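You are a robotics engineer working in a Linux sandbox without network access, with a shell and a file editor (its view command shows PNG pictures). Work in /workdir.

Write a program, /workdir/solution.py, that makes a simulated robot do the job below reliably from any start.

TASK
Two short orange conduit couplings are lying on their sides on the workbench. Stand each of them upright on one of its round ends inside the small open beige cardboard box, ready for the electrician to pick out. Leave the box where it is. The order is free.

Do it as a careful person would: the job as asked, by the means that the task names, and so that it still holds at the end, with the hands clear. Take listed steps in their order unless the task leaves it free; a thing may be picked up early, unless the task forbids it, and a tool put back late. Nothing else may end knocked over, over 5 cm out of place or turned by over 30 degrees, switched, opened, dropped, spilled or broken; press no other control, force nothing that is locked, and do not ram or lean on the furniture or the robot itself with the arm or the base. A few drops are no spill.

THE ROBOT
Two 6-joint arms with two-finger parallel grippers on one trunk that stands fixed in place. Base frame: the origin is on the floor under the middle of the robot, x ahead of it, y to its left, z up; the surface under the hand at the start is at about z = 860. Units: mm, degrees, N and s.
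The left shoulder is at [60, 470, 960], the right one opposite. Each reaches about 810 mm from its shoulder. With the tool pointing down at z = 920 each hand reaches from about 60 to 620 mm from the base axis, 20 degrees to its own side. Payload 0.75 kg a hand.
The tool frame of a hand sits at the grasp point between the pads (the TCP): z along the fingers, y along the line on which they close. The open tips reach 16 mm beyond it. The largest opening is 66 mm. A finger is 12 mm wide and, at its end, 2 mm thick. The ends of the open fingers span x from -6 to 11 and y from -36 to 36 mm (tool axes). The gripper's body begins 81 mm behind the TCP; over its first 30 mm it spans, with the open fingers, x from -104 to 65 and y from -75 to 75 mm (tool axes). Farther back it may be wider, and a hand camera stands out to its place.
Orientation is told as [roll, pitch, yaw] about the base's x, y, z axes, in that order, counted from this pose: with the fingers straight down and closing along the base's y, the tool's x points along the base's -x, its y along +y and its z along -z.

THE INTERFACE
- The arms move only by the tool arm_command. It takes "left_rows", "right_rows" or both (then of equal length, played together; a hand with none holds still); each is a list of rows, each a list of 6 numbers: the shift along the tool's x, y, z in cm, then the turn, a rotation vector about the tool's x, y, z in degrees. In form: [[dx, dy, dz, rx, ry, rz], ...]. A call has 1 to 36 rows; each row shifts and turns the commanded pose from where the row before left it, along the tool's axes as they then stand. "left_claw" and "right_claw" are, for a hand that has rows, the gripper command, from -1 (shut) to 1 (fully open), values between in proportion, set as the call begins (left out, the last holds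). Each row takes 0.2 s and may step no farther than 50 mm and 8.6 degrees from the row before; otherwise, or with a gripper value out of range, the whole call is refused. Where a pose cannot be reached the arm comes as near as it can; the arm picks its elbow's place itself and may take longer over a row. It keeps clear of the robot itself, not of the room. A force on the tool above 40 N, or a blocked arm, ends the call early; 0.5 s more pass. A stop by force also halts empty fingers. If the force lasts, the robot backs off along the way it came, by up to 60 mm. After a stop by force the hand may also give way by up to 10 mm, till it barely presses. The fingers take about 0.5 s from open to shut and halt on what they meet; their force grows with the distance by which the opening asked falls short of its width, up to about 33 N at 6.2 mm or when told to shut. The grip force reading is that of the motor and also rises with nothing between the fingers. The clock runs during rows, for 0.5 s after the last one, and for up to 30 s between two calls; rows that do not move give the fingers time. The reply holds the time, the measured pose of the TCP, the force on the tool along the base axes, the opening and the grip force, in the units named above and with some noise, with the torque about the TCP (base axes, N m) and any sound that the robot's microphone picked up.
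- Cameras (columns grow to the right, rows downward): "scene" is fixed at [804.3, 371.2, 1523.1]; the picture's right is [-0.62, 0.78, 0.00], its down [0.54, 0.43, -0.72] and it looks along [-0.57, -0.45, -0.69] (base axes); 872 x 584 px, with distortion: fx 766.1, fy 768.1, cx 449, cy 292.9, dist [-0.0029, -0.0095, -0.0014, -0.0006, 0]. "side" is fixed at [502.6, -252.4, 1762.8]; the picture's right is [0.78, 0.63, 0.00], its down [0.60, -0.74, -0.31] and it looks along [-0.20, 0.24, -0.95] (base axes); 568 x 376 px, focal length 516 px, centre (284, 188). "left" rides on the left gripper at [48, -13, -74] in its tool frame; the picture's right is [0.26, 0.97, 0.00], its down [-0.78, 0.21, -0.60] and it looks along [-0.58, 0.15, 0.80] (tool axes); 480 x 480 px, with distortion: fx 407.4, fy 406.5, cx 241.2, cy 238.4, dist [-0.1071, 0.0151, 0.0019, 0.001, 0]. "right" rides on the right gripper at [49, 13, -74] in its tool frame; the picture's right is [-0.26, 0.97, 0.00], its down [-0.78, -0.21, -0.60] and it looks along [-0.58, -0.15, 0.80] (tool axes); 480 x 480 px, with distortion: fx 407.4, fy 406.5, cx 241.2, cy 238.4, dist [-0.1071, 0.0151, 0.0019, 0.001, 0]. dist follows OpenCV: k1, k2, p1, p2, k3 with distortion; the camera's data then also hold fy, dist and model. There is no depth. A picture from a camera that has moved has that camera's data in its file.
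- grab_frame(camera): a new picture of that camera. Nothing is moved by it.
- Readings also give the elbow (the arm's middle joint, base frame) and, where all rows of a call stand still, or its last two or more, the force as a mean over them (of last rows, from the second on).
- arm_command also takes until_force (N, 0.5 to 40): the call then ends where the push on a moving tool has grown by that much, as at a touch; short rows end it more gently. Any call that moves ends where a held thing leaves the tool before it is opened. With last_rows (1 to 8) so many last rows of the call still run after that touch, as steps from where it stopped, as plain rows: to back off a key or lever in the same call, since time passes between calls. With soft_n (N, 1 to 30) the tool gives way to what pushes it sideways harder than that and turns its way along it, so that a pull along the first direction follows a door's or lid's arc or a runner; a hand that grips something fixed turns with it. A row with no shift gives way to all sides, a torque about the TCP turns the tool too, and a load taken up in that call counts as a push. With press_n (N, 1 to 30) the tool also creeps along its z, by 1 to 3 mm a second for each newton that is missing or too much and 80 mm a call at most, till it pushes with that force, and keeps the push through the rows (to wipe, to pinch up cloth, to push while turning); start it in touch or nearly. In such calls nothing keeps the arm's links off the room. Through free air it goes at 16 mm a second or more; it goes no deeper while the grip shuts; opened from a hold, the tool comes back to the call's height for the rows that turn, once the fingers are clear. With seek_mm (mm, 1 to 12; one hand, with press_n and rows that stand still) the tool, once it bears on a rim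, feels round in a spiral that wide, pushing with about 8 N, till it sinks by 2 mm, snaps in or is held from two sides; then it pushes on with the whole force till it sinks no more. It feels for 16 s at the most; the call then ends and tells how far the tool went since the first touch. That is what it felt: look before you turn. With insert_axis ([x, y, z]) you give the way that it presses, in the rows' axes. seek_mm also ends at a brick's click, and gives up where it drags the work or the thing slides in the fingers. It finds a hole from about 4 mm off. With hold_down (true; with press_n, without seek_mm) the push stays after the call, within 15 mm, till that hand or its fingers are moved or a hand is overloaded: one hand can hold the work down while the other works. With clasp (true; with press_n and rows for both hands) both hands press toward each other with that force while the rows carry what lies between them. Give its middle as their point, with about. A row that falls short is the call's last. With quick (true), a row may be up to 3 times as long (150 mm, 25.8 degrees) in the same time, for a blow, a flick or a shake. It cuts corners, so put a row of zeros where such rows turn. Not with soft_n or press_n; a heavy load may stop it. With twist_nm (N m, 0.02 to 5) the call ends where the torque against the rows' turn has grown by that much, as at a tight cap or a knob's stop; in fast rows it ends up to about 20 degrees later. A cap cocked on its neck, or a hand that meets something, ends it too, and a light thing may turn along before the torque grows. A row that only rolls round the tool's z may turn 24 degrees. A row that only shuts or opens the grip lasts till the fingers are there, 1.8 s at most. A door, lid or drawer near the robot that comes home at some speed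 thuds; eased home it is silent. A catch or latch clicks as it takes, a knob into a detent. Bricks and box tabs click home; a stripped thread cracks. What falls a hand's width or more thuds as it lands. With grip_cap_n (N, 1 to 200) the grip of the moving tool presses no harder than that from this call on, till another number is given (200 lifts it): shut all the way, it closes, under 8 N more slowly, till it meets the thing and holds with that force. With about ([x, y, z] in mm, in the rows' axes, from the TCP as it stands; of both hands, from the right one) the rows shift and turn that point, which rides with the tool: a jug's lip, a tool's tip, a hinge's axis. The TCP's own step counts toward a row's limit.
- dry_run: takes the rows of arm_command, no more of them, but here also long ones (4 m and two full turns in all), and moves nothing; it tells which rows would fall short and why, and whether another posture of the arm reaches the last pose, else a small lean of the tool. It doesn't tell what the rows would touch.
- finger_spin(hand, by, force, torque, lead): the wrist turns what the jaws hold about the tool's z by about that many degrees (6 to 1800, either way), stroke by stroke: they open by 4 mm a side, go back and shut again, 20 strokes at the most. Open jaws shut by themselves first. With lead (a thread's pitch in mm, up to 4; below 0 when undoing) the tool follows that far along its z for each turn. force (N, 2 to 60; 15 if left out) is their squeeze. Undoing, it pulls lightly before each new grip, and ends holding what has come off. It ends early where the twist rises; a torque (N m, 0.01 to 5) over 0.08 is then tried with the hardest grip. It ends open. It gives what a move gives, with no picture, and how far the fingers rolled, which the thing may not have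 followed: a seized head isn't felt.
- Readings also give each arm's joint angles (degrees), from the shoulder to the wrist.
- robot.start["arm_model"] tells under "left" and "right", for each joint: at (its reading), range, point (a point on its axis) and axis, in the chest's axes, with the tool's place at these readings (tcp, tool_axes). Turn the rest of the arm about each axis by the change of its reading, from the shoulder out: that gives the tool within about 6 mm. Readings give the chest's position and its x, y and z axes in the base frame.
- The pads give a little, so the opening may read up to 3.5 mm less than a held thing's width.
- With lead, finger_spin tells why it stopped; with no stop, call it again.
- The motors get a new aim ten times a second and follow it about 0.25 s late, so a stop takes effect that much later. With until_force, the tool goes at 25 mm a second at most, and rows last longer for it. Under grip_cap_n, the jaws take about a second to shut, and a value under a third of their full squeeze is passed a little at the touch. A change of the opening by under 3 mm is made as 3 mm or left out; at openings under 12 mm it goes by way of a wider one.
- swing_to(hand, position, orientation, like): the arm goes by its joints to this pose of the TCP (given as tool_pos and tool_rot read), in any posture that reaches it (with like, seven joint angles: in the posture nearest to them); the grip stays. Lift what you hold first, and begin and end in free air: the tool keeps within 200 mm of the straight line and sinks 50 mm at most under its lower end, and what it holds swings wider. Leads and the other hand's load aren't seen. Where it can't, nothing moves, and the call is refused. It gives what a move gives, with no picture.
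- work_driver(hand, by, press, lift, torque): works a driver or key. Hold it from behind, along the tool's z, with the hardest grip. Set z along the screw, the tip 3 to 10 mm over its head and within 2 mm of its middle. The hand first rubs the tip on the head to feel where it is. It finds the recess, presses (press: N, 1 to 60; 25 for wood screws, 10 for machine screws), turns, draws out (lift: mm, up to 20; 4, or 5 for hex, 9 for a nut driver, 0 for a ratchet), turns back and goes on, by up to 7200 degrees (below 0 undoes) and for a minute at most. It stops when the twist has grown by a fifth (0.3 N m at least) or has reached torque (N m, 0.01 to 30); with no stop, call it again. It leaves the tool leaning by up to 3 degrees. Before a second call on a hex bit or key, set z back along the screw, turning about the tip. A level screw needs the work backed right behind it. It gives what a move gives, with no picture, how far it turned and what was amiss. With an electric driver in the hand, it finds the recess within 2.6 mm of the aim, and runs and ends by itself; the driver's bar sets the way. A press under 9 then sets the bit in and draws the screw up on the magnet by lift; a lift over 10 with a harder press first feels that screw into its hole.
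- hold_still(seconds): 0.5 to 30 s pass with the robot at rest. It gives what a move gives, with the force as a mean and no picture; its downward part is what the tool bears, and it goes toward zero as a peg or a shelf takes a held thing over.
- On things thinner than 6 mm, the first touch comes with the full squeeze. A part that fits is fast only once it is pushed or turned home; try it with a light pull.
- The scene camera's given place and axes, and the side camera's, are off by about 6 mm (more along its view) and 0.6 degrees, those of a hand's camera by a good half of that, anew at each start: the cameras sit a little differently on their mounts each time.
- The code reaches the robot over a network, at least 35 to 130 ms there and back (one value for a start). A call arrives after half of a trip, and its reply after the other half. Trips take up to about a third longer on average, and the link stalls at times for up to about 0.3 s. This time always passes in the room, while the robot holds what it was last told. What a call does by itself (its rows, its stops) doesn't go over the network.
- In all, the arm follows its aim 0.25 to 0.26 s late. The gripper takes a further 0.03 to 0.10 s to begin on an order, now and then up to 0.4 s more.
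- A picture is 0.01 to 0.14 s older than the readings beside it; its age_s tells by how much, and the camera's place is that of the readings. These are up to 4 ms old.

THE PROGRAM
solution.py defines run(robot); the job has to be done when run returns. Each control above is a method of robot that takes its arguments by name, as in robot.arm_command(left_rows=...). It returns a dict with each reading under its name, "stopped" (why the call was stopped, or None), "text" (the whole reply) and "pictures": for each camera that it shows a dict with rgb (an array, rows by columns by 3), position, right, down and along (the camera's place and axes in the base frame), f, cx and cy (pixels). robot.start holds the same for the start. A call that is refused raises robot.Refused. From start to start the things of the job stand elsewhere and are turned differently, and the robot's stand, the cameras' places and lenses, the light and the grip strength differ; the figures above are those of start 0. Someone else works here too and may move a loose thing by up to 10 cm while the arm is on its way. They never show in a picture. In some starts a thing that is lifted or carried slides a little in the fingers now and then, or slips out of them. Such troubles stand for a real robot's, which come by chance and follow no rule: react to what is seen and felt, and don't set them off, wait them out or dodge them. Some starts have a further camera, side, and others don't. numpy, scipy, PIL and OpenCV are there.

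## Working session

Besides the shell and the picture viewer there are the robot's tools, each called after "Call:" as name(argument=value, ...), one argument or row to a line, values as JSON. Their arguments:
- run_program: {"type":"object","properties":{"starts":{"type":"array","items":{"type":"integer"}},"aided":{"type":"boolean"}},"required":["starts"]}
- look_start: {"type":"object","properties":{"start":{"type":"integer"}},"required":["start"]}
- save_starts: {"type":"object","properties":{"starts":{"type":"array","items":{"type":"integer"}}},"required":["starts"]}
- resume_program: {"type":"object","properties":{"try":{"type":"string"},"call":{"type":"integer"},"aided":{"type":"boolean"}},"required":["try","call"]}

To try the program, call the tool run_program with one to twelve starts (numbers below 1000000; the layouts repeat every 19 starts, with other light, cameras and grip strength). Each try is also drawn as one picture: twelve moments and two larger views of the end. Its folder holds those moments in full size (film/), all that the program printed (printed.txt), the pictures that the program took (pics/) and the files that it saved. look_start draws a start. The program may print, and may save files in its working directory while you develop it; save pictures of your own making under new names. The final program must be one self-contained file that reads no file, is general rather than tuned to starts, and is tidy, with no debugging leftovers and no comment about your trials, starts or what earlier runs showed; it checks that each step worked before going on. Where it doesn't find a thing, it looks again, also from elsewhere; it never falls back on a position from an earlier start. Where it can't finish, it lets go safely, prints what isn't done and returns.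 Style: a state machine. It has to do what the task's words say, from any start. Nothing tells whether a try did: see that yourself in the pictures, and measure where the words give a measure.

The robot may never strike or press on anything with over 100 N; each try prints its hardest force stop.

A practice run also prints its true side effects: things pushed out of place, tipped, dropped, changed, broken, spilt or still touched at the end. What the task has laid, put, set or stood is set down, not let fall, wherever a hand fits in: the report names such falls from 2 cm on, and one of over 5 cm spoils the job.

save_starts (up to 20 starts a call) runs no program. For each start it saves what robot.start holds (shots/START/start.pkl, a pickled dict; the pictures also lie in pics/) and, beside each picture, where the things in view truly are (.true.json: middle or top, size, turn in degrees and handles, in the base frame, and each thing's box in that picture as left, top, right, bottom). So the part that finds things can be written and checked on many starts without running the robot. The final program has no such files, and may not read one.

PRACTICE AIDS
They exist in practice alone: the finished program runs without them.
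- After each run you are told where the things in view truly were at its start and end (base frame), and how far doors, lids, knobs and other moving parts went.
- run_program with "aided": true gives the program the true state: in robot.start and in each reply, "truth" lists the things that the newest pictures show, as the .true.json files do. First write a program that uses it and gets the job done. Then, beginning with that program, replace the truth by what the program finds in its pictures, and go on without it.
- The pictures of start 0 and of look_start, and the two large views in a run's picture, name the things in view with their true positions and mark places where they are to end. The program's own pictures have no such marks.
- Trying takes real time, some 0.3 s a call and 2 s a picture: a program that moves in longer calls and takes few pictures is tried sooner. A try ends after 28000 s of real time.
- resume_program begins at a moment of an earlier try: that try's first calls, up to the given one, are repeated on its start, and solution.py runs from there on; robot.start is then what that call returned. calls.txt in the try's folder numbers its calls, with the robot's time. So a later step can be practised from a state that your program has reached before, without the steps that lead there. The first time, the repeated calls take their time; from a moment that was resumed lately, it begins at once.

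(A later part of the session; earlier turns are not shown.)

View /workdir/pics/m.png

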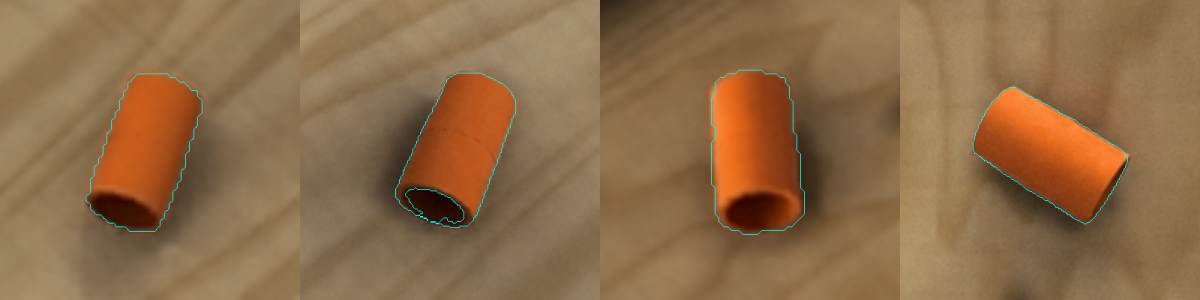

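```bash
cd /workdir && wc -l src/*.py && cat src/p5_couplings.py
```

```text
   60 src/dev.py
   88 src/p1_base.py
  214 src/p2_arm.py
  205 src/p3_view.py
  183 src/p4_things.py
  198 src/p5_couplings.py
   89 src/p6_bench.py
  218 src/p7_plan.py
  393 src/p8_job.py
 1648 total
# ------------------------------------------------------- finding the couplings

def silhouette(view, coupling):
    return cv2.convexHull(view.project(coupling.rims()).astype(np.float32))[:, 0]


def beyond(polygon, pixels):
    """Signed distance of pixels from a convex polygon, positive outside."""
    edges = np.roll(polygon, -1, 0) - polygon
    normals = edges[:, ::-1] * [1, -1] / np.maximum(norm(edges), 1e-6)[:, None]
    return (pixels @ normals.T - (polygon * normals).sum(1)).max(1)


def mm_per_pixel(view, point):
    return max((point - view.t) @ view.R[:, 2], 30.0) / view.focal[0]


def covered(view, couplings, margin):
    """Mask of the picture's parts that these couplings take up."""
    mask = np.zeros(view.grey.shape, np.uint8)
    for coupling in couplings:
        if view.faces(coupling.centre, -40):
            polygon = np.rint(silhouette(view, coupling)).astype(np.int32)
            cv2.fillConvexPoly(mask, polygon, 1)
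            cv2.polylines(mask, [polygon], True, 1,
                          int(2 * margin / mm_per_pixel(view, coupling.centre)) + 3)
    return mask > 0


def outline(view, coupling, box, others):
    """The edge of the orange round a coupling, and which of its points nothing can be hiding."""
    contours, _ = cv2.findContours(view.orange.astype(np.uint8), cv2.RETR_EXTERNAL,
                                   cv2.CHAIN_APPROX_NONE)
    pixels = np.vstack([np.zeros((0, 2), int)] + [c[:, 0] for c in contours if len(c) > 12])
    near = covered(view, [coupling], 7.0) & ~covered(view, others, 1.0)
    near &= ~ndimage.binary_dilation(view.fingers, iterations=2)
    pixels = pixels[near[pixels[:, 1], pixels[:, 0]]]
    pixels = pixels[::len(pixels) // 70 + 1]
    if len(pixels) < 10:
        return None
    light = np.pad(view.grey[1:-1, 1:-1] > DARK, 1).astype(np.uint8) | view.orange
    light[[0, -1]] = light[:, [0, -1]] = 0
    clear = cv2.erode(light, np.ones((7, 7)))[pixels[:, 1], pixels[:, 0]] > 0
    if box:
        depth = (coupling.centre - view.t) @ view.R[:, 2]
        points = view.t + view.rays(pixels) @ view.R.T * depth
        clear &= ~box.hides(view.t, points - 6 * UP)
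    return pixels, clear


def fit_coupling(make, start, views, box=None, others=(), spread=None):
    """Fit make(x) to the orange outlines; returns the coupling and what is left of the misfit."""
    x = start = np.array(start, float)
    for softness in (3.0, 1.0):
        edges = [(view, outline(view, make(x), box, others)) for view in views
                 if view.faces(make(x).centre, -40)]
        edges = [(view, *edge) for view, edge in edges if edge]
        if not edges:
            return make(x), np.inf

        def misfit(x):
            coupling, parts = make(x), []
            for view, pixels, clear in edges:
                scale = mm_per_pixel(view, coupling.centre)
                off = (beyond(silhouette(view, coupling), pixels) + EDGE_PIXELS) * scale
                loss = np.log1p((off / softness / np.hypot(0.7 * scale, 0.45)) ** 2)
                parts.append(np.sign(off) * np.sqrt(loss * np.where(clear | (off > 0), 1, 0.08)))
            return np.concatenate(parts + ([] if spread is None else [(x - start) / spread]))

        step = least_squares(lambda d: misfit(x + d - 100), np.full(len(x), 100.0),
                             diff_step=1e-3, xtol=1e-4, ftol=1e-3, max_nfev=25)
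        x = x + step.x - 100
    return make(x), np.mean(step.fun ** 2)


def fit_resting(coupling, views, box, others):
    """Fit a coupling that lies or stands on the bench or on the floor of the box."""
    level = FLOOR_Z if box and box.contains(coupling.centre) else BENCH_Z
    if coupling.upright:
        return fit_coupling(lambda x: standing(*x, level), coupling.centre[:2], views, box, others)
    return fit_coupling(lambda x: lying(*x, level), [*coupling.centre[:2], heading(coupling.axis)],
                        views, box, others)


def fit_free(coupling, views, box, others):
    """Fit a coupling that may lean on something."""
    across = frame_along(coupling.axis, UP)[:, :2]
    return fit_coupling(lambda x: Coupling(x[:3], from_vector(across @ x[3:]) @ coupling.axis),
                        [*coupling.centre, 0, 0], views, box, others, spread=[8, 8, 8, 20, 20])


def fit_mouth(near, views, box):
    """The standing coupling whose light rim round its dark bore shows near a place, if any."""
    level = FLOOR_Z if box and box.contains(near) else BENCH_Z
    best = standing(*near[:2], level)
    for reach, step in ((12, 1.0), (1, 0.25)):
        across = np.arange(-reach, reach + step, step)
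        shifts = np.column_stack(combinations(across, across, [-2, 0, 2]))[:, None]
        rim, bore = (best.rings([LENGTH / 2], RADIUS - inset, 24) + shifts for inset in (0.9, 3.1))
        contrasts = []
        for view in views:
            rise = view.sample(view.log[..., 0], rim) - view.sample(view.log[..., 0], bore)
            contrasts.append((view.sample(view.orange, rim) * rise / np.hypot(rise, 0.2)).mean(1))
        k = np.maximum(contrasts, 0).sum(0).argmax()
        best = standing(*(best.centre + shifts[k, 0])[:2], level)
    contrasts = np.array(contrasts)[:, k]
    LOG('    mouth', best, shifts[k, 0, 2], np.round(100 * contrasts).astype(int))  #DEV
    return best if (contrasts > 0.45).sum() >= 2 else None


def fit_held(grasp, view, others):
    """Where the coupling sits between the fingers, from the hand's own camera.

    Its distance and lean show less well than its place in the picture, so small
    changes of these two are not believed.
    """
    p, R = view.arm.pose(view.q)
    sight = (grasp.centre - view.arm.mount[0]) * [1, 0, 1]
    axes = frame_along(sight / norm(sight), [1.0, 0.0, 0.0])

    def make(x):
        return Coupling(grasp.centre + axes @ x[:3], from_vector(x[3:]) @ grasp.axis).moved(p, R)

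    def fit(depth, lean):
        coupling = fit_coupling(make, np.zeros(6), [view], None, others,
                                spread=[4, 1.5, depth, 2, lean, 2])[0]
        return centred(coupling.seen_from(p, R), grasp)

    free = fit(4.0, 6.0)
    deeper = abs((free.centre - grasp.centre) @ axes[:, 2]) > 7.5
    turned = norm(np.cross(free.axis, grasp.axis)) > 0.08
    LOG('    free', free, deeper, turned)  #DEV
    return fit(4.0 if deeper else 0.15, 6.0 if turned else 0.3)


def colour_shares(points, view, box, taken):
    """For sets of points, the shares that look orange and that plainly do not."""
    bare = view.sample(view.wood & ~taken, points)
    if box:
        bare = bare * ~box.hides(view.t, points.reshape(-1, 3)).reshape(bare.shape)
    return view.sample(view.orange & ~taken, points).mean(1), bare.mean(1)


def is_seen(coupling, views, box, others=()):
    """Whether the pictures bear out a coupling at this place."""
    shares = np.array([colour_shares(coupling.filling()[None], view, box,
                                     covered(view, others, 0.0)) for view in views])
    orange, bare = shares[..., 0].T
    LOG('    seen', np.round(orange * 100).astype(int), np.round(bare * 100).astype(int))  #DEV
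    return orange.max() > 0.3 and bare.sum() < 0.12 * orange.sum()


def sightings(coupling, views):
    return sum(view.sample(view.orange, coupling.filling()[None]).mean() > 0.25 for view in views)


def is_gone(coupling, views, box):
    """Whether any picture shows bare bench where the coupling should be."""
    points = coupling.filling()[None]
    LOG('    gone?', [np.round(colour_shares(points, view, box, np.False_), 2).ravel().tolist() for view in views])  #DEV
    return any(colour_shares(points, view, box, np.False_)[1][0] > 0.15 for view in views)


def find_couplings(views, box):
    """All couplings that the pictures show, most distinct first."""
    grid = Grid(3.0)
    found, tried = [], []
    shapes = [standing(0, 0)] + [lying(0, 0, yaw) for yaw in range(0, 180, 15)]
    shifts = np.column_stack(combinations(range(-24, 25, 4), range(-24, 25, 4), [0]))
    for _ in range(COUPLINGS + 3):
        taken = [covered(view, tried, 2.0) for view in views]
        votes = sum(view.sample(view.orange & ~mask, grid.points(BENCH_Z + height))
                    for view, mask in zip(views, taken) for height in (12, 24, 38))
        votes = cv2.GaussianBlur(votes, (0, 0), 2.5)
        if len(found) == COUPLINGS or votes.max() < 0.8:
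            break
        places = np.append(grid.place(np.unravel_index(votes.argmax(), votes.shape)), 0) + shifts
        points = np.vstack([shape.filling() + places[:, None] for shape in shapes])
        shares = [colour_shares(points, view, box, mask) for view, mask in zip(views, taken)
                  if view.faces(points[0, 0], -80)]
        score = sum(orange - 1.5 * bare for orange, bare in shares)
        shape, place = divmod(score.argmax(), len(places))
        guess = shapes[shape].moved(places[place], np.eye(3))
        guess = fit_resting(guess, views, box, found)[0]
        tried.append(guess)
        if is_seen(guess, views, box, found) or is_seen(fit_free(guess, views, box, found)[0],
                                                        views, box, found):
            found.append(guess)
    for i, coupling in enumerate(found):
        others = found[:i] + found[i + 1:]
        stands = fit_mouth(coupling.centre, views, box)
        resting, misfit = fit_resting(coupling, views, box, others)
        leaning, least = fit_free(resting, views, box, others)
        LOG('  fit', resting, misfit, leaning, least)  #DEV
        found[i] = stands or (leaning if least < 0.6 * misfit - 0.1 else resting)
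    return found
```

```bash
cd /workdir && cat src/p8_job.py
```

```text
# -------------------------------------------------------------------- the job

class Job:
    """The state machine: each state is a method that returns the next one."""

    MOST_PICKS, MOST_SETBACKS = 16, 16
    SURVEY = ((0, 140, 320, 1), (-35, 90, 240, 0), (35, 30, 320, -1),
              (-30, -30, 240, 1), (35, -90, 320, 0), (-20, -140, 280, -1))

    def __init__(self, robot):
        self.robot = robot
        self.arms = [Arm(robot, "left"), Arm(robot, "right")]
        self.calibration = Calibration(self.arms)
        self.active = None          # the arm that is out over the bench
        self.held = None            # the coupling in that arm's hand, in the tool frame
        self.bench = self.box = self.planner = self.move = self.doubted = None
        self.couplings = []         # those at rest
        self.survey_views, self.failed = [], []
        self.picks = self.setbacks = 0
        self.trouble = ""

    def run(self):
        state = self.calibrate
        while state:
            LOG('STATE', state.__name__, TRUTH(self))  #DEV
            try:
                state = state()
            except self.robot.Refused as why:
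                if state == self.give_up:
                    break
                state = self.setback(f"a command was refused ({why})", self.give_up)
        done = len(self.finished()) if self.box else 0
        if done < COUPLINGS or self.trouble:
            print(f"Not done: {done} of {COUPLINGS} couplings stand in the box; {self.trouble}.")
        else:
            print("Both couplings stand upright in the box.")

    def setback(self, trouble, state):
        LOG('SETBACK', trouble)  #DEV
        self.trouble = trouble
        self.setbacks += 1
        return state if self.setbacks < self.MOST_SETBACKS else self.give_up

    def finished(self):
        return [c for c in self.couplings if c.upright and self.box.contains(c.centre)
                and c.centre[2] < FLOOR_Z + LENGTH / 2 + 6]

    # moving

    def travel(self, arm, goal):
        """Bring one arm to a joint position, the other one being out of the way."""
        if self.active not in (None, arm):
            self.park()
        self.active = arm
        around = Surroundings(self.bench, self.box, self.couplings)
        return arm.follow(around.route(arm, goal, arm.width, self.held))

    def park(self):
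        if self.active and not any(self.travel(self.active, Arm.PARKED) for _ in range(3)):
            raise self.robot.Refused("an arm is stuck")
        self.active = None

    def lower(self, move, hover, slack):
        """Go straight down from the hovering pose, in stages; False if something is in the way."""
        arm = move.arm
        if not arm.settle(move.p + hover, move.R):
            return False
        for height in (hover[2] - 22, 7.0):
            p = move.p + height * UP
            if not arm.slide(p, move.R) or arm.pose()[0][2] > p[2] + 6:
                LOG('   blocked', height, arm.pose()[0] - p)  #DEV
                return False
            if not arm.settle(p, move.R, weights=(1, 1, 0.3)):
                return False
        for _ in range(3):
            if not arm.slide(move.p, move.R):
                return False
            LOG('   low', arm.pose()[0] - move.p)  #DEV
            if arm.pose()[0][2] < move.p[2] + 1.0:
                break
        return arm.pose()[0][2] < move.p[2] + slack

    def rise(self, move):
        """Go straight up to the hovering height."""
        p, R = move.arm.pose()
        top = move.p + self.planner.around.hover(move.place)
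        return p[2] > top[2] or move.arm.slide(np.append(p[:2], top[2]), R)

    # looking

    def scene_view(self):
        view = View(self.robot.grab_frame(camera="scene")["pictures"]["scene"])
        view.place(self.calibration.scene_error)
        return view

    def fixed_views(self):
        """A new picture of the scene camera, if that could be calibrated."""
        trusted = any(view.arm is None for view in self.calibration.trusted_views())
        return [self.without_held(self.scene_view())] if trusted else []

    def without_held(self, view):
        if self.held:
            hidden = covered(view, [self.held.moved(*self.active.pose())], 5.0)
            view.orange, view.wood = view.orange & ~hidden, view.wood & ~hidden
        return view

    def shows(self, view, point):
        """Whether a view looks down on a point with nothing dark in the way."""
        patch = point + np.column_stack(combinations([-12, 0, 12], [-12, 0, 12], [0]))
        if self.box and self.box.contains(point):
            patch = np.vstack([self.box.corners(BOX_INNER + out, BOX_SIZE[2]) for out in (1.5, 6)])
        steep = view.t[2] - point[2] > (0.7 if view.arm else 0.4) * norm(view.t - point)
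        near = not view.arm or norm(view.t - point) < 430
        return steep and near and view.sample(view.wood | view.orange, patch[None]).mean() > 0.7

    def viewpoints(self, arm, target):
        """Joint positions, lines of sight and distances from which a hand's camera sees a target."""
        azimuth, tilt, roll, distance = combinations(
            heading(target - arm.shoulder) + np.arange(-60, 61, 15), np.arange(0, 61, 10),
            np.arange(-180, 180, 15), [200, 240, 280, 320, 370])
        R = tool_axes(azimuth, tilt, roll)
        sight = R @ arm.mount[1] @ turn(0, 20 if self.held else 5)[:, 2]
        p = target - sight * distance[:, None] - R @ arm.mount[0]
        q = arm.solve(p, R)
        k = np.flatnonzero(arm.allows(q) & (sight[:, 2] < -0.62) & (q[:, 0] > 12) & (q[:, 2] > 48))
        k = k[Surroundings().clearances(arm, p[k], R[k], FULL_OPENING, held=self.held).min(0) > 22]
        return q[k], sight[k], distance[k]

    def look_from(self, arm, q):
        if not self.held and arm.width < FULL_OPENING - 3:
            self.travel(arm, q)
            arm.open_to(FULL_OPENING)
        else:
            self.travel(arm, q)
        return self.without_held(arm.look())

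    def inspect(self, point, views, count):
        """Add pictures of a point from new directions until so many views show it."""
        tried = []
        for _ in range(count + 1):
            showing = [view for view in views if self.shows(view, point)]
            if len(showing) >= count:
                return
            used = [(point - view.t) / norm(point - view.t) for view in showing + tried] + [UP]
            choices = []
            for arm in [self.active] if self.held else self.arms:
                q, sight, distance = self.viewpoints(arm, point)
                novelty = np.degrees(np.arccos(np.clip(sight @ np.transpose(used), -1, 1))).min(1)
                cost = (0.1 * abs(q - arm.q).max(1) - np.minimum(novelty, 38) + 0.08 * distance
                        + 300 * np.maximum(sight[:, 2] + 0.85, 0) + 18 * (arm is not self.active))
                choices += [(cost.min(), arm, q[cost.argmin()])] if len(q) else []
            if not choices:
                return
            tried.append(self.look_from(*min(choices, key=lambda choice: choice[0])[1:]))
            views.append(tried[-1])

    def search_points(self):
        """Places all over the part of the bench within reach, nearest to the last move first."""
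        points = Grid(150.0, (300, 760, -375, 380)).points(BENCH_Z).reshape(-1, 3)
        start = self.move.place.centre if self.move else points.mean(0)
        return list(points[np.argsort(norm(points - start))])

    def observe(self, views):
        """Find the box and the resting couplings, looking from as many places as it takes."""
        wanted = [coupling.centre for coupling in self.couplings]
        wanted += [self.box.middle] if self.box else []
        visited, elsewhere = [], self.search_points()
        while True:
            for point in wanted:
                self.inspect(point, views, 2)
            visited += wanted
            box = find_box(views, self.box)
            self.box = box or self.box
            guesses = find_couplings(views, box)
            couplings = [c for c in guesses if sightings(c, views) >= 2]
            LOG('  observe', len(views), box, *guesses, len(couplings))  #DEV
            wanted = [point for point in [c.centre for c in guesses] + ([box.middle] if box else [])
                      if all(norm(point - other) > 25 for other in visited)
                      and sum(self.shows(view, point) for view in views) < 2]
            if not wanted and box and len(couplings) + bool(self.held) >= COUPLINGS:
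                self.couplings = couplings
                return True
            elsewhere = [p for p in elsewhere if sum(self.shows(view, p) for view in views) < 2]
            if not wanted and not elsewhere or len(views) > 40:
                self.couplings = couplings
                return False
            wanted = wanted or [elsewhere.pop(0)]

    def unmoved(self, views):
        """Whether these pictures still show everything where it was last seen."""
        box = find_box(views, self.box)
        hidden = rim_edges(self.box, views)[1].min() < 0.5 / len(views)
        moved = (not self.box.near(box) if box else not hidden) or any(
            is_gone(coupling, views, self.box) for coupling in self.couplings)
        if moved and self.doubted:      # a doubt that a closer look has dispelled does not count twice
            box, couplings = self.doubted
            moved = not (box.near(self.box) and len(couplings) == len(self.couplings)
                         and all(any(a.near(b) for b in couplings) for a in self.couplings))
            LOG('  doubt', moved)  #DEV
        self.doubted = (self.box, list(self.couplings)) if moved else None
        return not moved

    def feel_and_see_grasp(self):
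        """Update the held coupling's pose; returns the hand's view, or None if it is empty."""
        arm = self.active
        if abs(arm.width - held_width(self.held)) > 5:
            return None
        view = arm.look()
        before = self.held  #DEV
        self.held = fit_held(self.held, view, self.couplings)
        LOG('  held', arm.width, before, self.held, self.held.moved(*arm.pose()), TRUE_GRASP(self))  #DEV
        return self.without_held(view)

    # states

    def calibrate(self):
        """Look at the bare bench from many postures, and work out the errors of arms and cameras."""
        if not self.calibration.views:
            for arm in self.arms:
                arm.anchor()
                arm.follow([np.append(arm.q[0], Arm.PARKED[1:]), Arm.PARKED])
            self.calibration.add(self.scene_view())
        cells = Grid(5.0, (240, 800, -400, 400)).points(BENCH_Z)
        wood = sum(view.sample(view.wood, cells) for view in self.calibration.views) > 0.9
        wood = ndimage.binary_erosion(wood, iterations=2)
        for arm in self.arms:
            within = norm((cells - arm.shoulder)[..., :2]) < 720
            bare = cells[within & wood if (within & wood).sum() > 400 else within]
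            spread, axes = np.linalg.eigh(np.cov(bare.T))
            sideways = axes[:, 2] * np.sqrt(spread[2]) * np.sign(axes[1, 2]) * arm.side
            for twist, roll, wish, offset in self.SURVEY:
                offset = np.roll([1, 0, -1], self.setbacks)[1 - offset]
                q, sight, distance = self.viewpoints(arm, bare.mean(0) + offset * sideways)
                cost = (abs(q[:, 3] - twist) + 0.5 * abs(q[:, 5] - roll) + 40 * sight[:, 2]
                        + 0.2 * abs(distance - wish))
                if len(q):
                    self.calibration.add(self.look_from(arm, q[cost.argmin()]))
        self.calibration.solve()
        if any(len(self.calibration.trusted_views(arm)) < 4 for arm in self.arms):
            return self.setback("the cameras could not be calibrated", self.calibrate)
        self.survey_views = self.calibration.trusted_views()
        self.box = find_box(self.survey_views)
        self.couplings = find_couplings(self.survey_views, self.box)
        return self.locate

    def locate(self):
        """Find everything in new pictures."""
        views = self.fixed_views()
        complete = self.observe(views)
        if self.bench is None:
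            self.survey_views += views
        if not complete:
            self.setbacks += 3
            return self.setback("not everything could be found", self.locate)
        if len(self.finished()) == COUPLINGS:
            return self.finish
        return self.choose if self.bench else self.map_bench

    def map_bench(self):
        """See the surroundings of box and couplings from several sides, and map them."""
        for point in [coupling.centre for coupling in self.couplings] + [self.box.middle]:
            self.inspect(point, self.survey_views, 5 + 2 * bool(self.bench))
        self.bench = Bench(self.survey_views, self.box, self.couplings)
        SAVE(self)  #DEV
        return self.choose

    def choose(self):
        """Plan the next pick."""
        if self.picks >= self.MOST_PICKS:
            return self.setback("too many grips were needed", self.give_up)
        waiting = [c for c in self.couplings if not any(c is done for done in self.finished())]
        waiting.sort(key=lambda c: (not self.box.contains(c.centre), not c.upright,
                                    norm(c.centre[:2] - self.box.xy)))
        for squeeze in (0.0, 5.0, 12.0):
            for coupling in waiting:
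                others = [c for c in self.couplings if c is not coupling]
                self.planner = Planner(self.arms, Surroundings(self.bench, self.box, others, squeeze))
                self.move = self.planner.pick(coupling, self.failed)
                if np.isfinite(self.move.cost):
                    LOG('  pick', SHOW(self.move, self.planner.around))  #DEV
                    return self.reach
        self.setbacks += 3
        return self.setback("no safe way to a coupling was found", self.map_bench)

    def reach(self):
        """Hover over the coupling and check that nothing has been moved meanwhile."""
        move, around = self.move, self.planner.around
        if not self.travel(move.arm, move.arm.solve(move.p + around.hover(move.place), move.R)):
            return self.setback("an arm was stopped on its way", self.locate)
        views = [move.arm.look()] + self.fixed_views()
        if not self.unmoved(views):
            return self.setback("things were moved", self.locate)
        move.arm.open_to(around.roomiest_opening(move))
        return self.take

    def take(self):
        """Go down round the coupling, grip it and lift it."""
        move, arm = self.move, self.move.arm
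        opening = arm.width
        self.picks += 1
        if self.lower(move, self.planner.around.hover(move.place), 4.0):
            grasp = move.place.seen_from(*arm.pose())
            arm.grip()
            LOG('  gripped', arm.width, grasp)  #DEV
            if abs(arm.width - held_width(move.grasp)) < 4.5:
                self.held = centred(grasp, move.grasp)
                self.couplings = [c for c in self.couplings if c is not move.place]
                self.rise(move)
                return self.carry
            arm.open_to(opening)
        self.failed.append(move)
        self.rise(move)
        return self.setback("a coupling could not be gripped", self.locate)

    def carry(self):
        """Bring the coupling over the best place for it, as it now sits in the hand."""
        arm = self.active
        if not self.feel_and_see_grasp():
            return self.lost
        move = self.planner.place(arm, self.held)
        if not np.isfinite(move.cost):
            return self.setback("there was no place to set a coupling down", self.put_back)
        self.move = move
        LOG('  place', SHOW(move, self.planner.around))  #DEV
        if not self.travel(arm, arm.solve(move.p + self.planner.around.hover(move.place), move.R)):
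            return self.setback("an arm was stopped on its way", self.carry)
        return self.aim

    def aim(self):
        """Check the grasp and the place once more, just before going down."""
        view = self.feel_and_see_grasp()
        if not view:
            return self.lost
        views = [view] + self.fixed_views()
        if not self.unmoved(views):
            self.observe(views)
            self.planner = Planner(self.arms, Surroundings(self.bench, self.box, self.couplings))
            return self.setback("things were moved", self.carry)
        if not self.held.near(self.move.grasp):
            return self.setback("a coupling slid in the fingers", self.carry)
        self.move = self.move.regripped(self.held)
        return self.set_down

    def set_down(self):
        """Lower the coupling until it rests, let go and draw the fingers out."""
        move, around = self.move, self.planner.around
        move = replace(move, p=move.p - 0.5 * UP)
        if not self.lower(move, around.hover(move.place), 8.0):
            self.rise(move)
            return self.setback("a coupling could not be set down", self.carry)
        LOG('  down', TRUE_GRASP(self))  #DEV
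        move.arm.open_to(around.roomiest_opening(move))
        self.held = None
        self.couplings.append(move.place)
        self.rise(move)
        return self.locate

    def put_back(self):
        """Return the coupling to where it was taken from."""
        hover = self.planner.around.hover(self.move.place)
        self.move = self.move.regripped(self.held)
        self.failed.append(self.move)
        self.travel(self.active, self.active.solve(self.move.p + hover, self.move.R))
        return self.set_down

    def lost(self):
        """The hand is empty: let the coupling come to rest, then look for it."""
        arm = self.active
        below = self.held.moved(*arm.pose()).centre
        self.held = None
        self.couplings.append(lying(*below[:2], 0))
        self.robot.hold_still(seconds=2.0)
        return self.setback("a coupling slipped out of the fingers", self.locate)

    def finish(self):
        self.park()
        self.trouble = ""

    def give_up(self):
        """Set down whatever is held and take the hands away."""
        if self.held:
            arm, self.move = self.active, self.move.regripped(self.held)
            hover = self.planner.around.hover(self.move.place)
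            self.travel(arm, arm.solve(self.move.p + hover, self.move.R))
            self.lower(self.move, hover, 8.0)
            arm.open_to(self.planner.around.roomiest_opening(self.move))
            self.held = None
            self.rise(self.move)
        self.park()


def run(robot):
    Job(robot).run()
```

```bash
cd /workdir && cat src/p1_base.py src/p2_arm.py
```

```text
"""Stand two orange conduit couplings upright in the small cardboard box.

The arms and cameras are first calibrated against the grain of the bench.  Each
coupling is then brought to the box by a planned chain of pick-and-place steps,
every one of which is checked with the cameras.  Units: mm, degrees, base frame.
"""
from dataclasses import dataclass, replace

import cv2
import numpy as np
from scipy import ndimage
from scipy.optimize import least_squares, minimize
from scipy.spatial.transform import Rotation

BENCH_Z = 860.0
BENCH_AREA = (180.0, 900.0, -620.0, 480.0)      # x and y limits of the mapped area
RADIUS, LENGTH = 13.0, 45.0                     # a coupling
BOX_SIZE, BOX_WALL = (85.0, 70.0, 50.0), 3.0
BOX_INNER = np.array(BOX_SIZE[:2]) / 2 - BOX_WALL
RIM_Z, FLOOR_Z = BENCH_Z + BOX_SIZE[2], BENCH_Z + 4.0
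COUPLINGS = 2
FULL_OPENING, GRIP_FORCE = 66.0, 20.0
GRIP_POINT = np.array([3.0, 0.0, 9.0])          # in the tool frame, between the finger tips
BENCH_GAP, BOX_GAP = 6.0, 3.0                   # room between an open finger and a coupling
DARK = 4.05                                     # log brightness of fingers and black plastic
EDGE_PIXELS = 0.55                              # how far outlines lie inside the true edge

UP = np.array([0.0, 0.0, 1.0])
TOOL_DOWN = np.diag([-1.0, 1.0, -1.0])


# ------------------------------------------------------------------ geometry

def turn(axis, degrees):
    """Rotation matrices about the x (0), y (1) or z (2) axis."""
    angle = np.radians(degrees)
    i, j = (axis + 1) % 3, (axis + 2) % 3
    R = np.zeros(np.shape(angle) + (3, 3))
    R[..., axis, axis] = 1
    R[..., i, i] = R[..., j, j] = np.cos(angle)
    R[..., j, i] = np.sin(angle)
    R[..., i, j] = -np.sin(angle)
    return R


def from_vector(degrees):
    return Rotation.from_rotvec(degrees, degrees=True).as_matrix()


def to_vector(R):
    return Rotation.from_matrix(R).as_rotvec(degrees=True)


def transposed(R):
    return np.swapaxes(R, -1, -2)


def apply(R, v):
    return (R @ np.asarray(v, float)[..., None])[..., 0]


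def norm(v):
    return np.linalg.norm(v, axis=-1)


def heading(v):
    return np.degrees(np.arctan2(v[..., 1], v[..., 0]))


def combinations(*values):
    """Every combination of the given values, as one flat array for each."""
    return [a.ravel() for a in np.meshgrid(*values, indexing="ij")]


def frame_along(z, x):
    """Axes with this z, and their x as near to the given one as can be."""
    y = np.cross(z, x)
    if norm(y) < 0.05:
        y = np.cross(z, [1.0, 0.0, 0.0])
    y = y / norm(y)
    return np.column_stack([np.cross(y, z), y, z])


def tool_axes(azimuth, tilt, roll):
    """The tool leaning by tilt from straight down toward azimuth, rolled about its z."""
    return turn(2, azimuth) @ turn(1, -np.asarray(tilt)) @ TOOL_DOWN @ turn(2, roll)


# ----------------------------------------------------------------------- arms

def finger_points(opening):
    """Points along the four edges of each wedge-shaped finger, in the tool frame."""
    z = np.array([16, 12, 8, 4, 0, -4, -8, -12, -17, -23, -30, -38, -47, -57, -68])
    stations = [-70, -55, -30, -10, 0, 10, 16]
    half = np.interp(z, stations, [32, 32, 23, 14, 10, 7, 6])
    middle = np.interp(z, stations, [0, 0, 0, 1, 2, 3, 3])
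    thick = np.interp(z, stations, [30, 30, 25, 15, 9.5, 4.5, 2])
    return [np.vstack([np.column_stack([middle + edge * half, side * (opening / 2 + back), z])
                       for edge in (-1, 1) for back in (0 * thick, thick)]) for side in (-1, 1)]


class Arm:
    """Kinematics, calibration and friction-compensated motion of one arm."""

    ROW_MM, ROW_DEGREES, ROW_JOINT, ROWS_PER_CALL = 45.0, 8.3, 12.0, 36
    STILL = [0.0] * 6
    PARKED = np.array([20.0, -35.0, 115.0, 0.0, 95.0, 0.0])

    def __init__(self, robot, name):
        self.robot, self.name = robot, name
        model = robot.start["arm_model"][name]
        self.joints = np.any(model["axis"], axis=1)
        at, axis, point, limits = (np.array(model[key], float)[self.joints]
                                   for key in ("at", "axis", "point", "range"))
        upper, fore, hand = point[2] - point[1], point[4] - point[2], model["tcp"] - point[4]
        self.shoulder = point[1] + robot.start["chest position"]
        self.upper, self.fore, self.hand = norm(upper), norm(fore), norm(hand)
        outward = np.cross(axis[1], UP)
        self.crank = np.degrees(np.arctan2(upper @ outward, upper[2])) - at[1]
        self.sign = np.sign([axis[0] @ UP, 1, 1, axis[3] @ fore, 1, axis[5] @ hand])
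        self.side = np.sign(self.shoulder[1])
        self.low, self.high = limits[:, 0] + 5, limits[:, 1] - 5
        self.low[2] = self.crank + 29       # the elbow never straightens
        self.low[4] = 10                    # nor does the wrist
        self.errors = np.zeros(18)          # joint zeros, arm base, camera mount
        self.read(robot.start)
        self.aim = self.q.copy()            # the commanded pose, as joint angles
        self.trim = np.zeros(6)             # lag that the friction model has missed
        p, R = self.nominal(self.q)
        camera = View(robot.start["pictures"][name])
        self.mount = R.T @ (camera.t - p), R.T @ camera.R

    # kinematics

    def links(self, q):
        """Elbow, wrist, TCP and tool axes of the ideal arm."""
        a = np.moveaxis(np.asarray(q) * self.sign, -1, 0)
        waist = turn(2, a[0])
        elbow = self.shoulder + self.upper * (waist @ turn(1, a[1] + self.crank))[..., 2]
        R = waist @ turn(1, a[1] + a[2])
        wrist = elbow + self.fore * R[..., 2]
        R = R @ turn(2, a[3]) @ turn(1, a[4]) @ turn(2, a[5])
        return elbow, wrist, wrist + self.hand * R[..., 2], R

    def nominal(self, q):
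        return self.links(q)[2:]

    def nominal_joints(self, p, R):
        """Joint angles of the ideal arm, elbow up and wrist bent forward."""
        w = p - self.hand * R[..., 2] - self.shoulder
        d, a, b = norm(w), self.upper, self.fore
        bend = np.degrees(np.arccos(np.clip((d * d - a * a - b * b) / (2 * a * b), -1, 1)))
        lean = np.degrees(np.arctan2(norm(w[..., :2]), w[..., 2])
                          - np.arccos(np.clip((a * a + d * d - b * b) / (2 * a * d), -1, 1)))
        M = transposed(turn(2, heading(w)) @ turn(1, lean + bend)) @ R
        q = [heading(w), lean - self.crank, bend + self.crank, heading(M[..., 2]),
             np.degrees(np.arccos(np.clip(M[..., 2, 2], -1, 1))),
             np.degrees(np.arctan2(M[..., 2, 1], -M[..., 2, 0]))]
        return np.stack(q, -1) * self.sign

    def pose(self, q=None):
        """Where the tool truly is at these readings."""
        p, R = self.nominal((self.q if q is None else q) + self.errors[:6])
        base = from_vector(self.errors[9:12])
        return (p - self.shoulder) @ base.T + self.shoulder + self.errors[6:9], base @ R

    def solve(self, p, R):
        """The readings at which the tool truly has this pose."""
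        base = from_vector(self.errors[9:12])
        p = (p - self.errors[6:9] - self.shoulder) @ base + self.shoulder
        return self.nominal_joints(p, base.T @ R) - self.errors[:6]

    def allows(self, q):
        inside = ((q > self.low) & (q < self.high)).all(-1)
        return inside & (abs(q[..., 3]) < 110) & (abs(q[..., 0]) < 100)

    def camera(self, p, R):
        """Place and axes of the hand camera when the tool has this pose."""
        return (p + R @ (self.mount[0] + self.errors[12:15]),
                R @ from_vector(self.errors[15:]) @ self.mount[1])

    def joints_of_view(self, view):
        R = view.R @ self.mount[1].T
        return self.nominal_joints(view.t - R @ self.mount[0], R)

    # motion

    def read(self, reply):
        R = Rotation.from_euler("xyz", reply[self.name + "_tool_rot"], degrees=True).as_matrix()
        self.q = self.nominal_joints(np.array(reply[self.name + "_tool_pos"]), R @ TOOL_DOWN)
        self.width = reply[self.name + "_width"]

    def lead(self, q, way):
        """How far the command must lie ahead of joints that turn this way (-1, 0 or 1)."""
        _, wrist, tcp, _ = self.links(q)
        load = norm(((wrist + tcp) / 2 - self.shoulder)[:2]) / 500
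        sag = np.array([0, 0.2 - 1.6 * load, -0.38, 0, 0, 0])
        friction = np.array([0.13, 0.2 + 0.92 * load, 0.48, 0.15, 0.26, 0.2])
        return sag + way * friction + self.trim

    def anchor(self):
        """Make the commanded pose known again, without moving."""
        self.trim = np.zeros(6)
        self.aim = self.q + self.lead(self.q, 0)
        p, R = self.nominal(self.aim)
        like = np.zeros(len(self.joints))
        like[self.joints] = self.q
        angles = Rotation.from_matrix(R @ TOOL_DOWN).as_euler("xyz", degrees=True)
        try:
            self.read(self.robot.swing_to(hand=self.name, position=p.tolist(),
                                          orientation=angles.tolist(), like=like.tolist()))
        except self.robot.Refused as why:
            LOG('REFUSED', why)  #DEV
            self.aim = self.q.copy()

    def rows_to(self, aim):
        """Rows that lead the commanded pose to aim along a line in joint space."""
        count = 1
        while True:
            p, R = self.nominal(np.linspace(self.aim, aim, count + 1))
            shifts = apply(transposed(R[:-1]), np.diff(p, axis=0))
            turns = to_vector(transposed(R[:-1]) @ R[1:])
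            excess = max(norm(shifts).max() / self.ROW_MM, norm(turns).max() / self.ROW_DEGREES,
                         abs(aim - self.aim).max() / count / self.ROW_JOINT)
            if excess <= 1:
                self.aim = aim
                return np.hstack([shifts / 10, turns]).tolist()
            count = max(count + 1, int(count * excess))

    def send(self, rows, **options):
        """Play rows; False if the robot cut them short."""
        for first in range(0, len(rows), self.ROWS_PER_CALL):
            part = rows[first:first + self.ROWS_PER_CALL]
            reply = self.robot.arm_command(**{self.name + "_rows": part}, **options)
            self.read(reply)
            FORCE(self, reply)  #DEV
            if reply["stopped"] or "out of reach" in reply["text"]:
                LOG('STOP', self.name, reply['stopped'], [l for l in reply['text'].split('\n') if 'reach' in l], self.q, self.width)  #DEV
                self.anchor()
                return False
        return True

    def follow(self, path):
        """Go through joint positions, leading each joint by its lag."""
        self.trim = self.trim * np.exp(-abs(path[-1] - self.q).max() / 40)
        rows, mark = [], self.q
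        for q in path:
            way = np.sign(q - mark) * (abs(q - mark) > 0.07)
            mark = np.where(way, q, mark)
            rows += self.rows_to(q + self.lead(q, way))
        if not self.send(rows + [self.STILL]):
            return False
        self.trim = np.clip(self.trim + 0.6 * abs(way) * (path[-1] - self.q), -0.8, 0.8)
        return True

    def slide(self, p, R, step=10.0):
        """Move the tool along a straight line."""
        here, axes = self.pose()
        swing = to_vector(axes.T @ R)
        count = int(max(norm(p - here) / step, norm(swing) / 6)) + 1
        share = np.linspace(0, 1, count + 1)[1:, None]
        return self.follow(self.solve(here + share * (p - here), axes @ from_vector(share * swing)))

    def settle(self, p, R, tolerance=1.2, weights=(1, 1, 0.5)):
        """Correct what friction has left of the error; False if too much remains."""
        for _ in range(5):
            here, axes = self.pose()
            askew = norm(to_vector(axes.T @ R)) > 1.2
            LOG('   settle', here - p, to_vector(axes @ R.T))  #DEV
            if norm((here - p) * weights) < tolerance and not askew:
                return True
            if not self.follow([self.solve(p, R if askew else axes)]):
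                return False
        LOG('   settled', self.pose()[0] - p)  #DEV
        return norm((self.pose()[0] - p) * weights) < 2 * tolerance + 1

    def open_to(self, width):
        claw = float(np.clip(2 * width / FULL_OPENING - 1, -1, 1))
        return self.send([self.STILL] * 3, **{self.name + "_claw": claw})

    def grip(self):
        return self.send([self.STILL] * 5, grip_cap_n=GRIP_FORCE, **{self.name + "_claw": -1.0})

    def look(self):
        view = View(self.robot.grab_frame(camera=self.name)["pictures"][self.name], self)
        view.place()
        return view

    # shape

    def shape(self, opening):
        """Balls (centres in the tool frame, radii) that outline the hand; fingers come first."""
        rail = [(x, y, -90, 17) for x in (-20, 20) for y in (-60, -36, -12, 12, 36, 60)]
        housing = [(x, y, z, 17) for x, z in ((-94, -111), (-94, -132), (-68, -108), (-45, -105))
                   for y in (-12, 12)]
        camera = [(*(self.mount[0] + [3, 0, -9]), 16)]
        wrist = [(-5, 0, -125, 42), (0, 0, -165, 42), (0, 0, -200, 48)]
        body = np.array(rail + housing + camera + wrist, float)
        fingers = np.vstack(finger_points(opening))
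        return np.vstack([fingers, body[:, :3]]), np.append(np.zeros(len(fingers)), body[:, 3])
```

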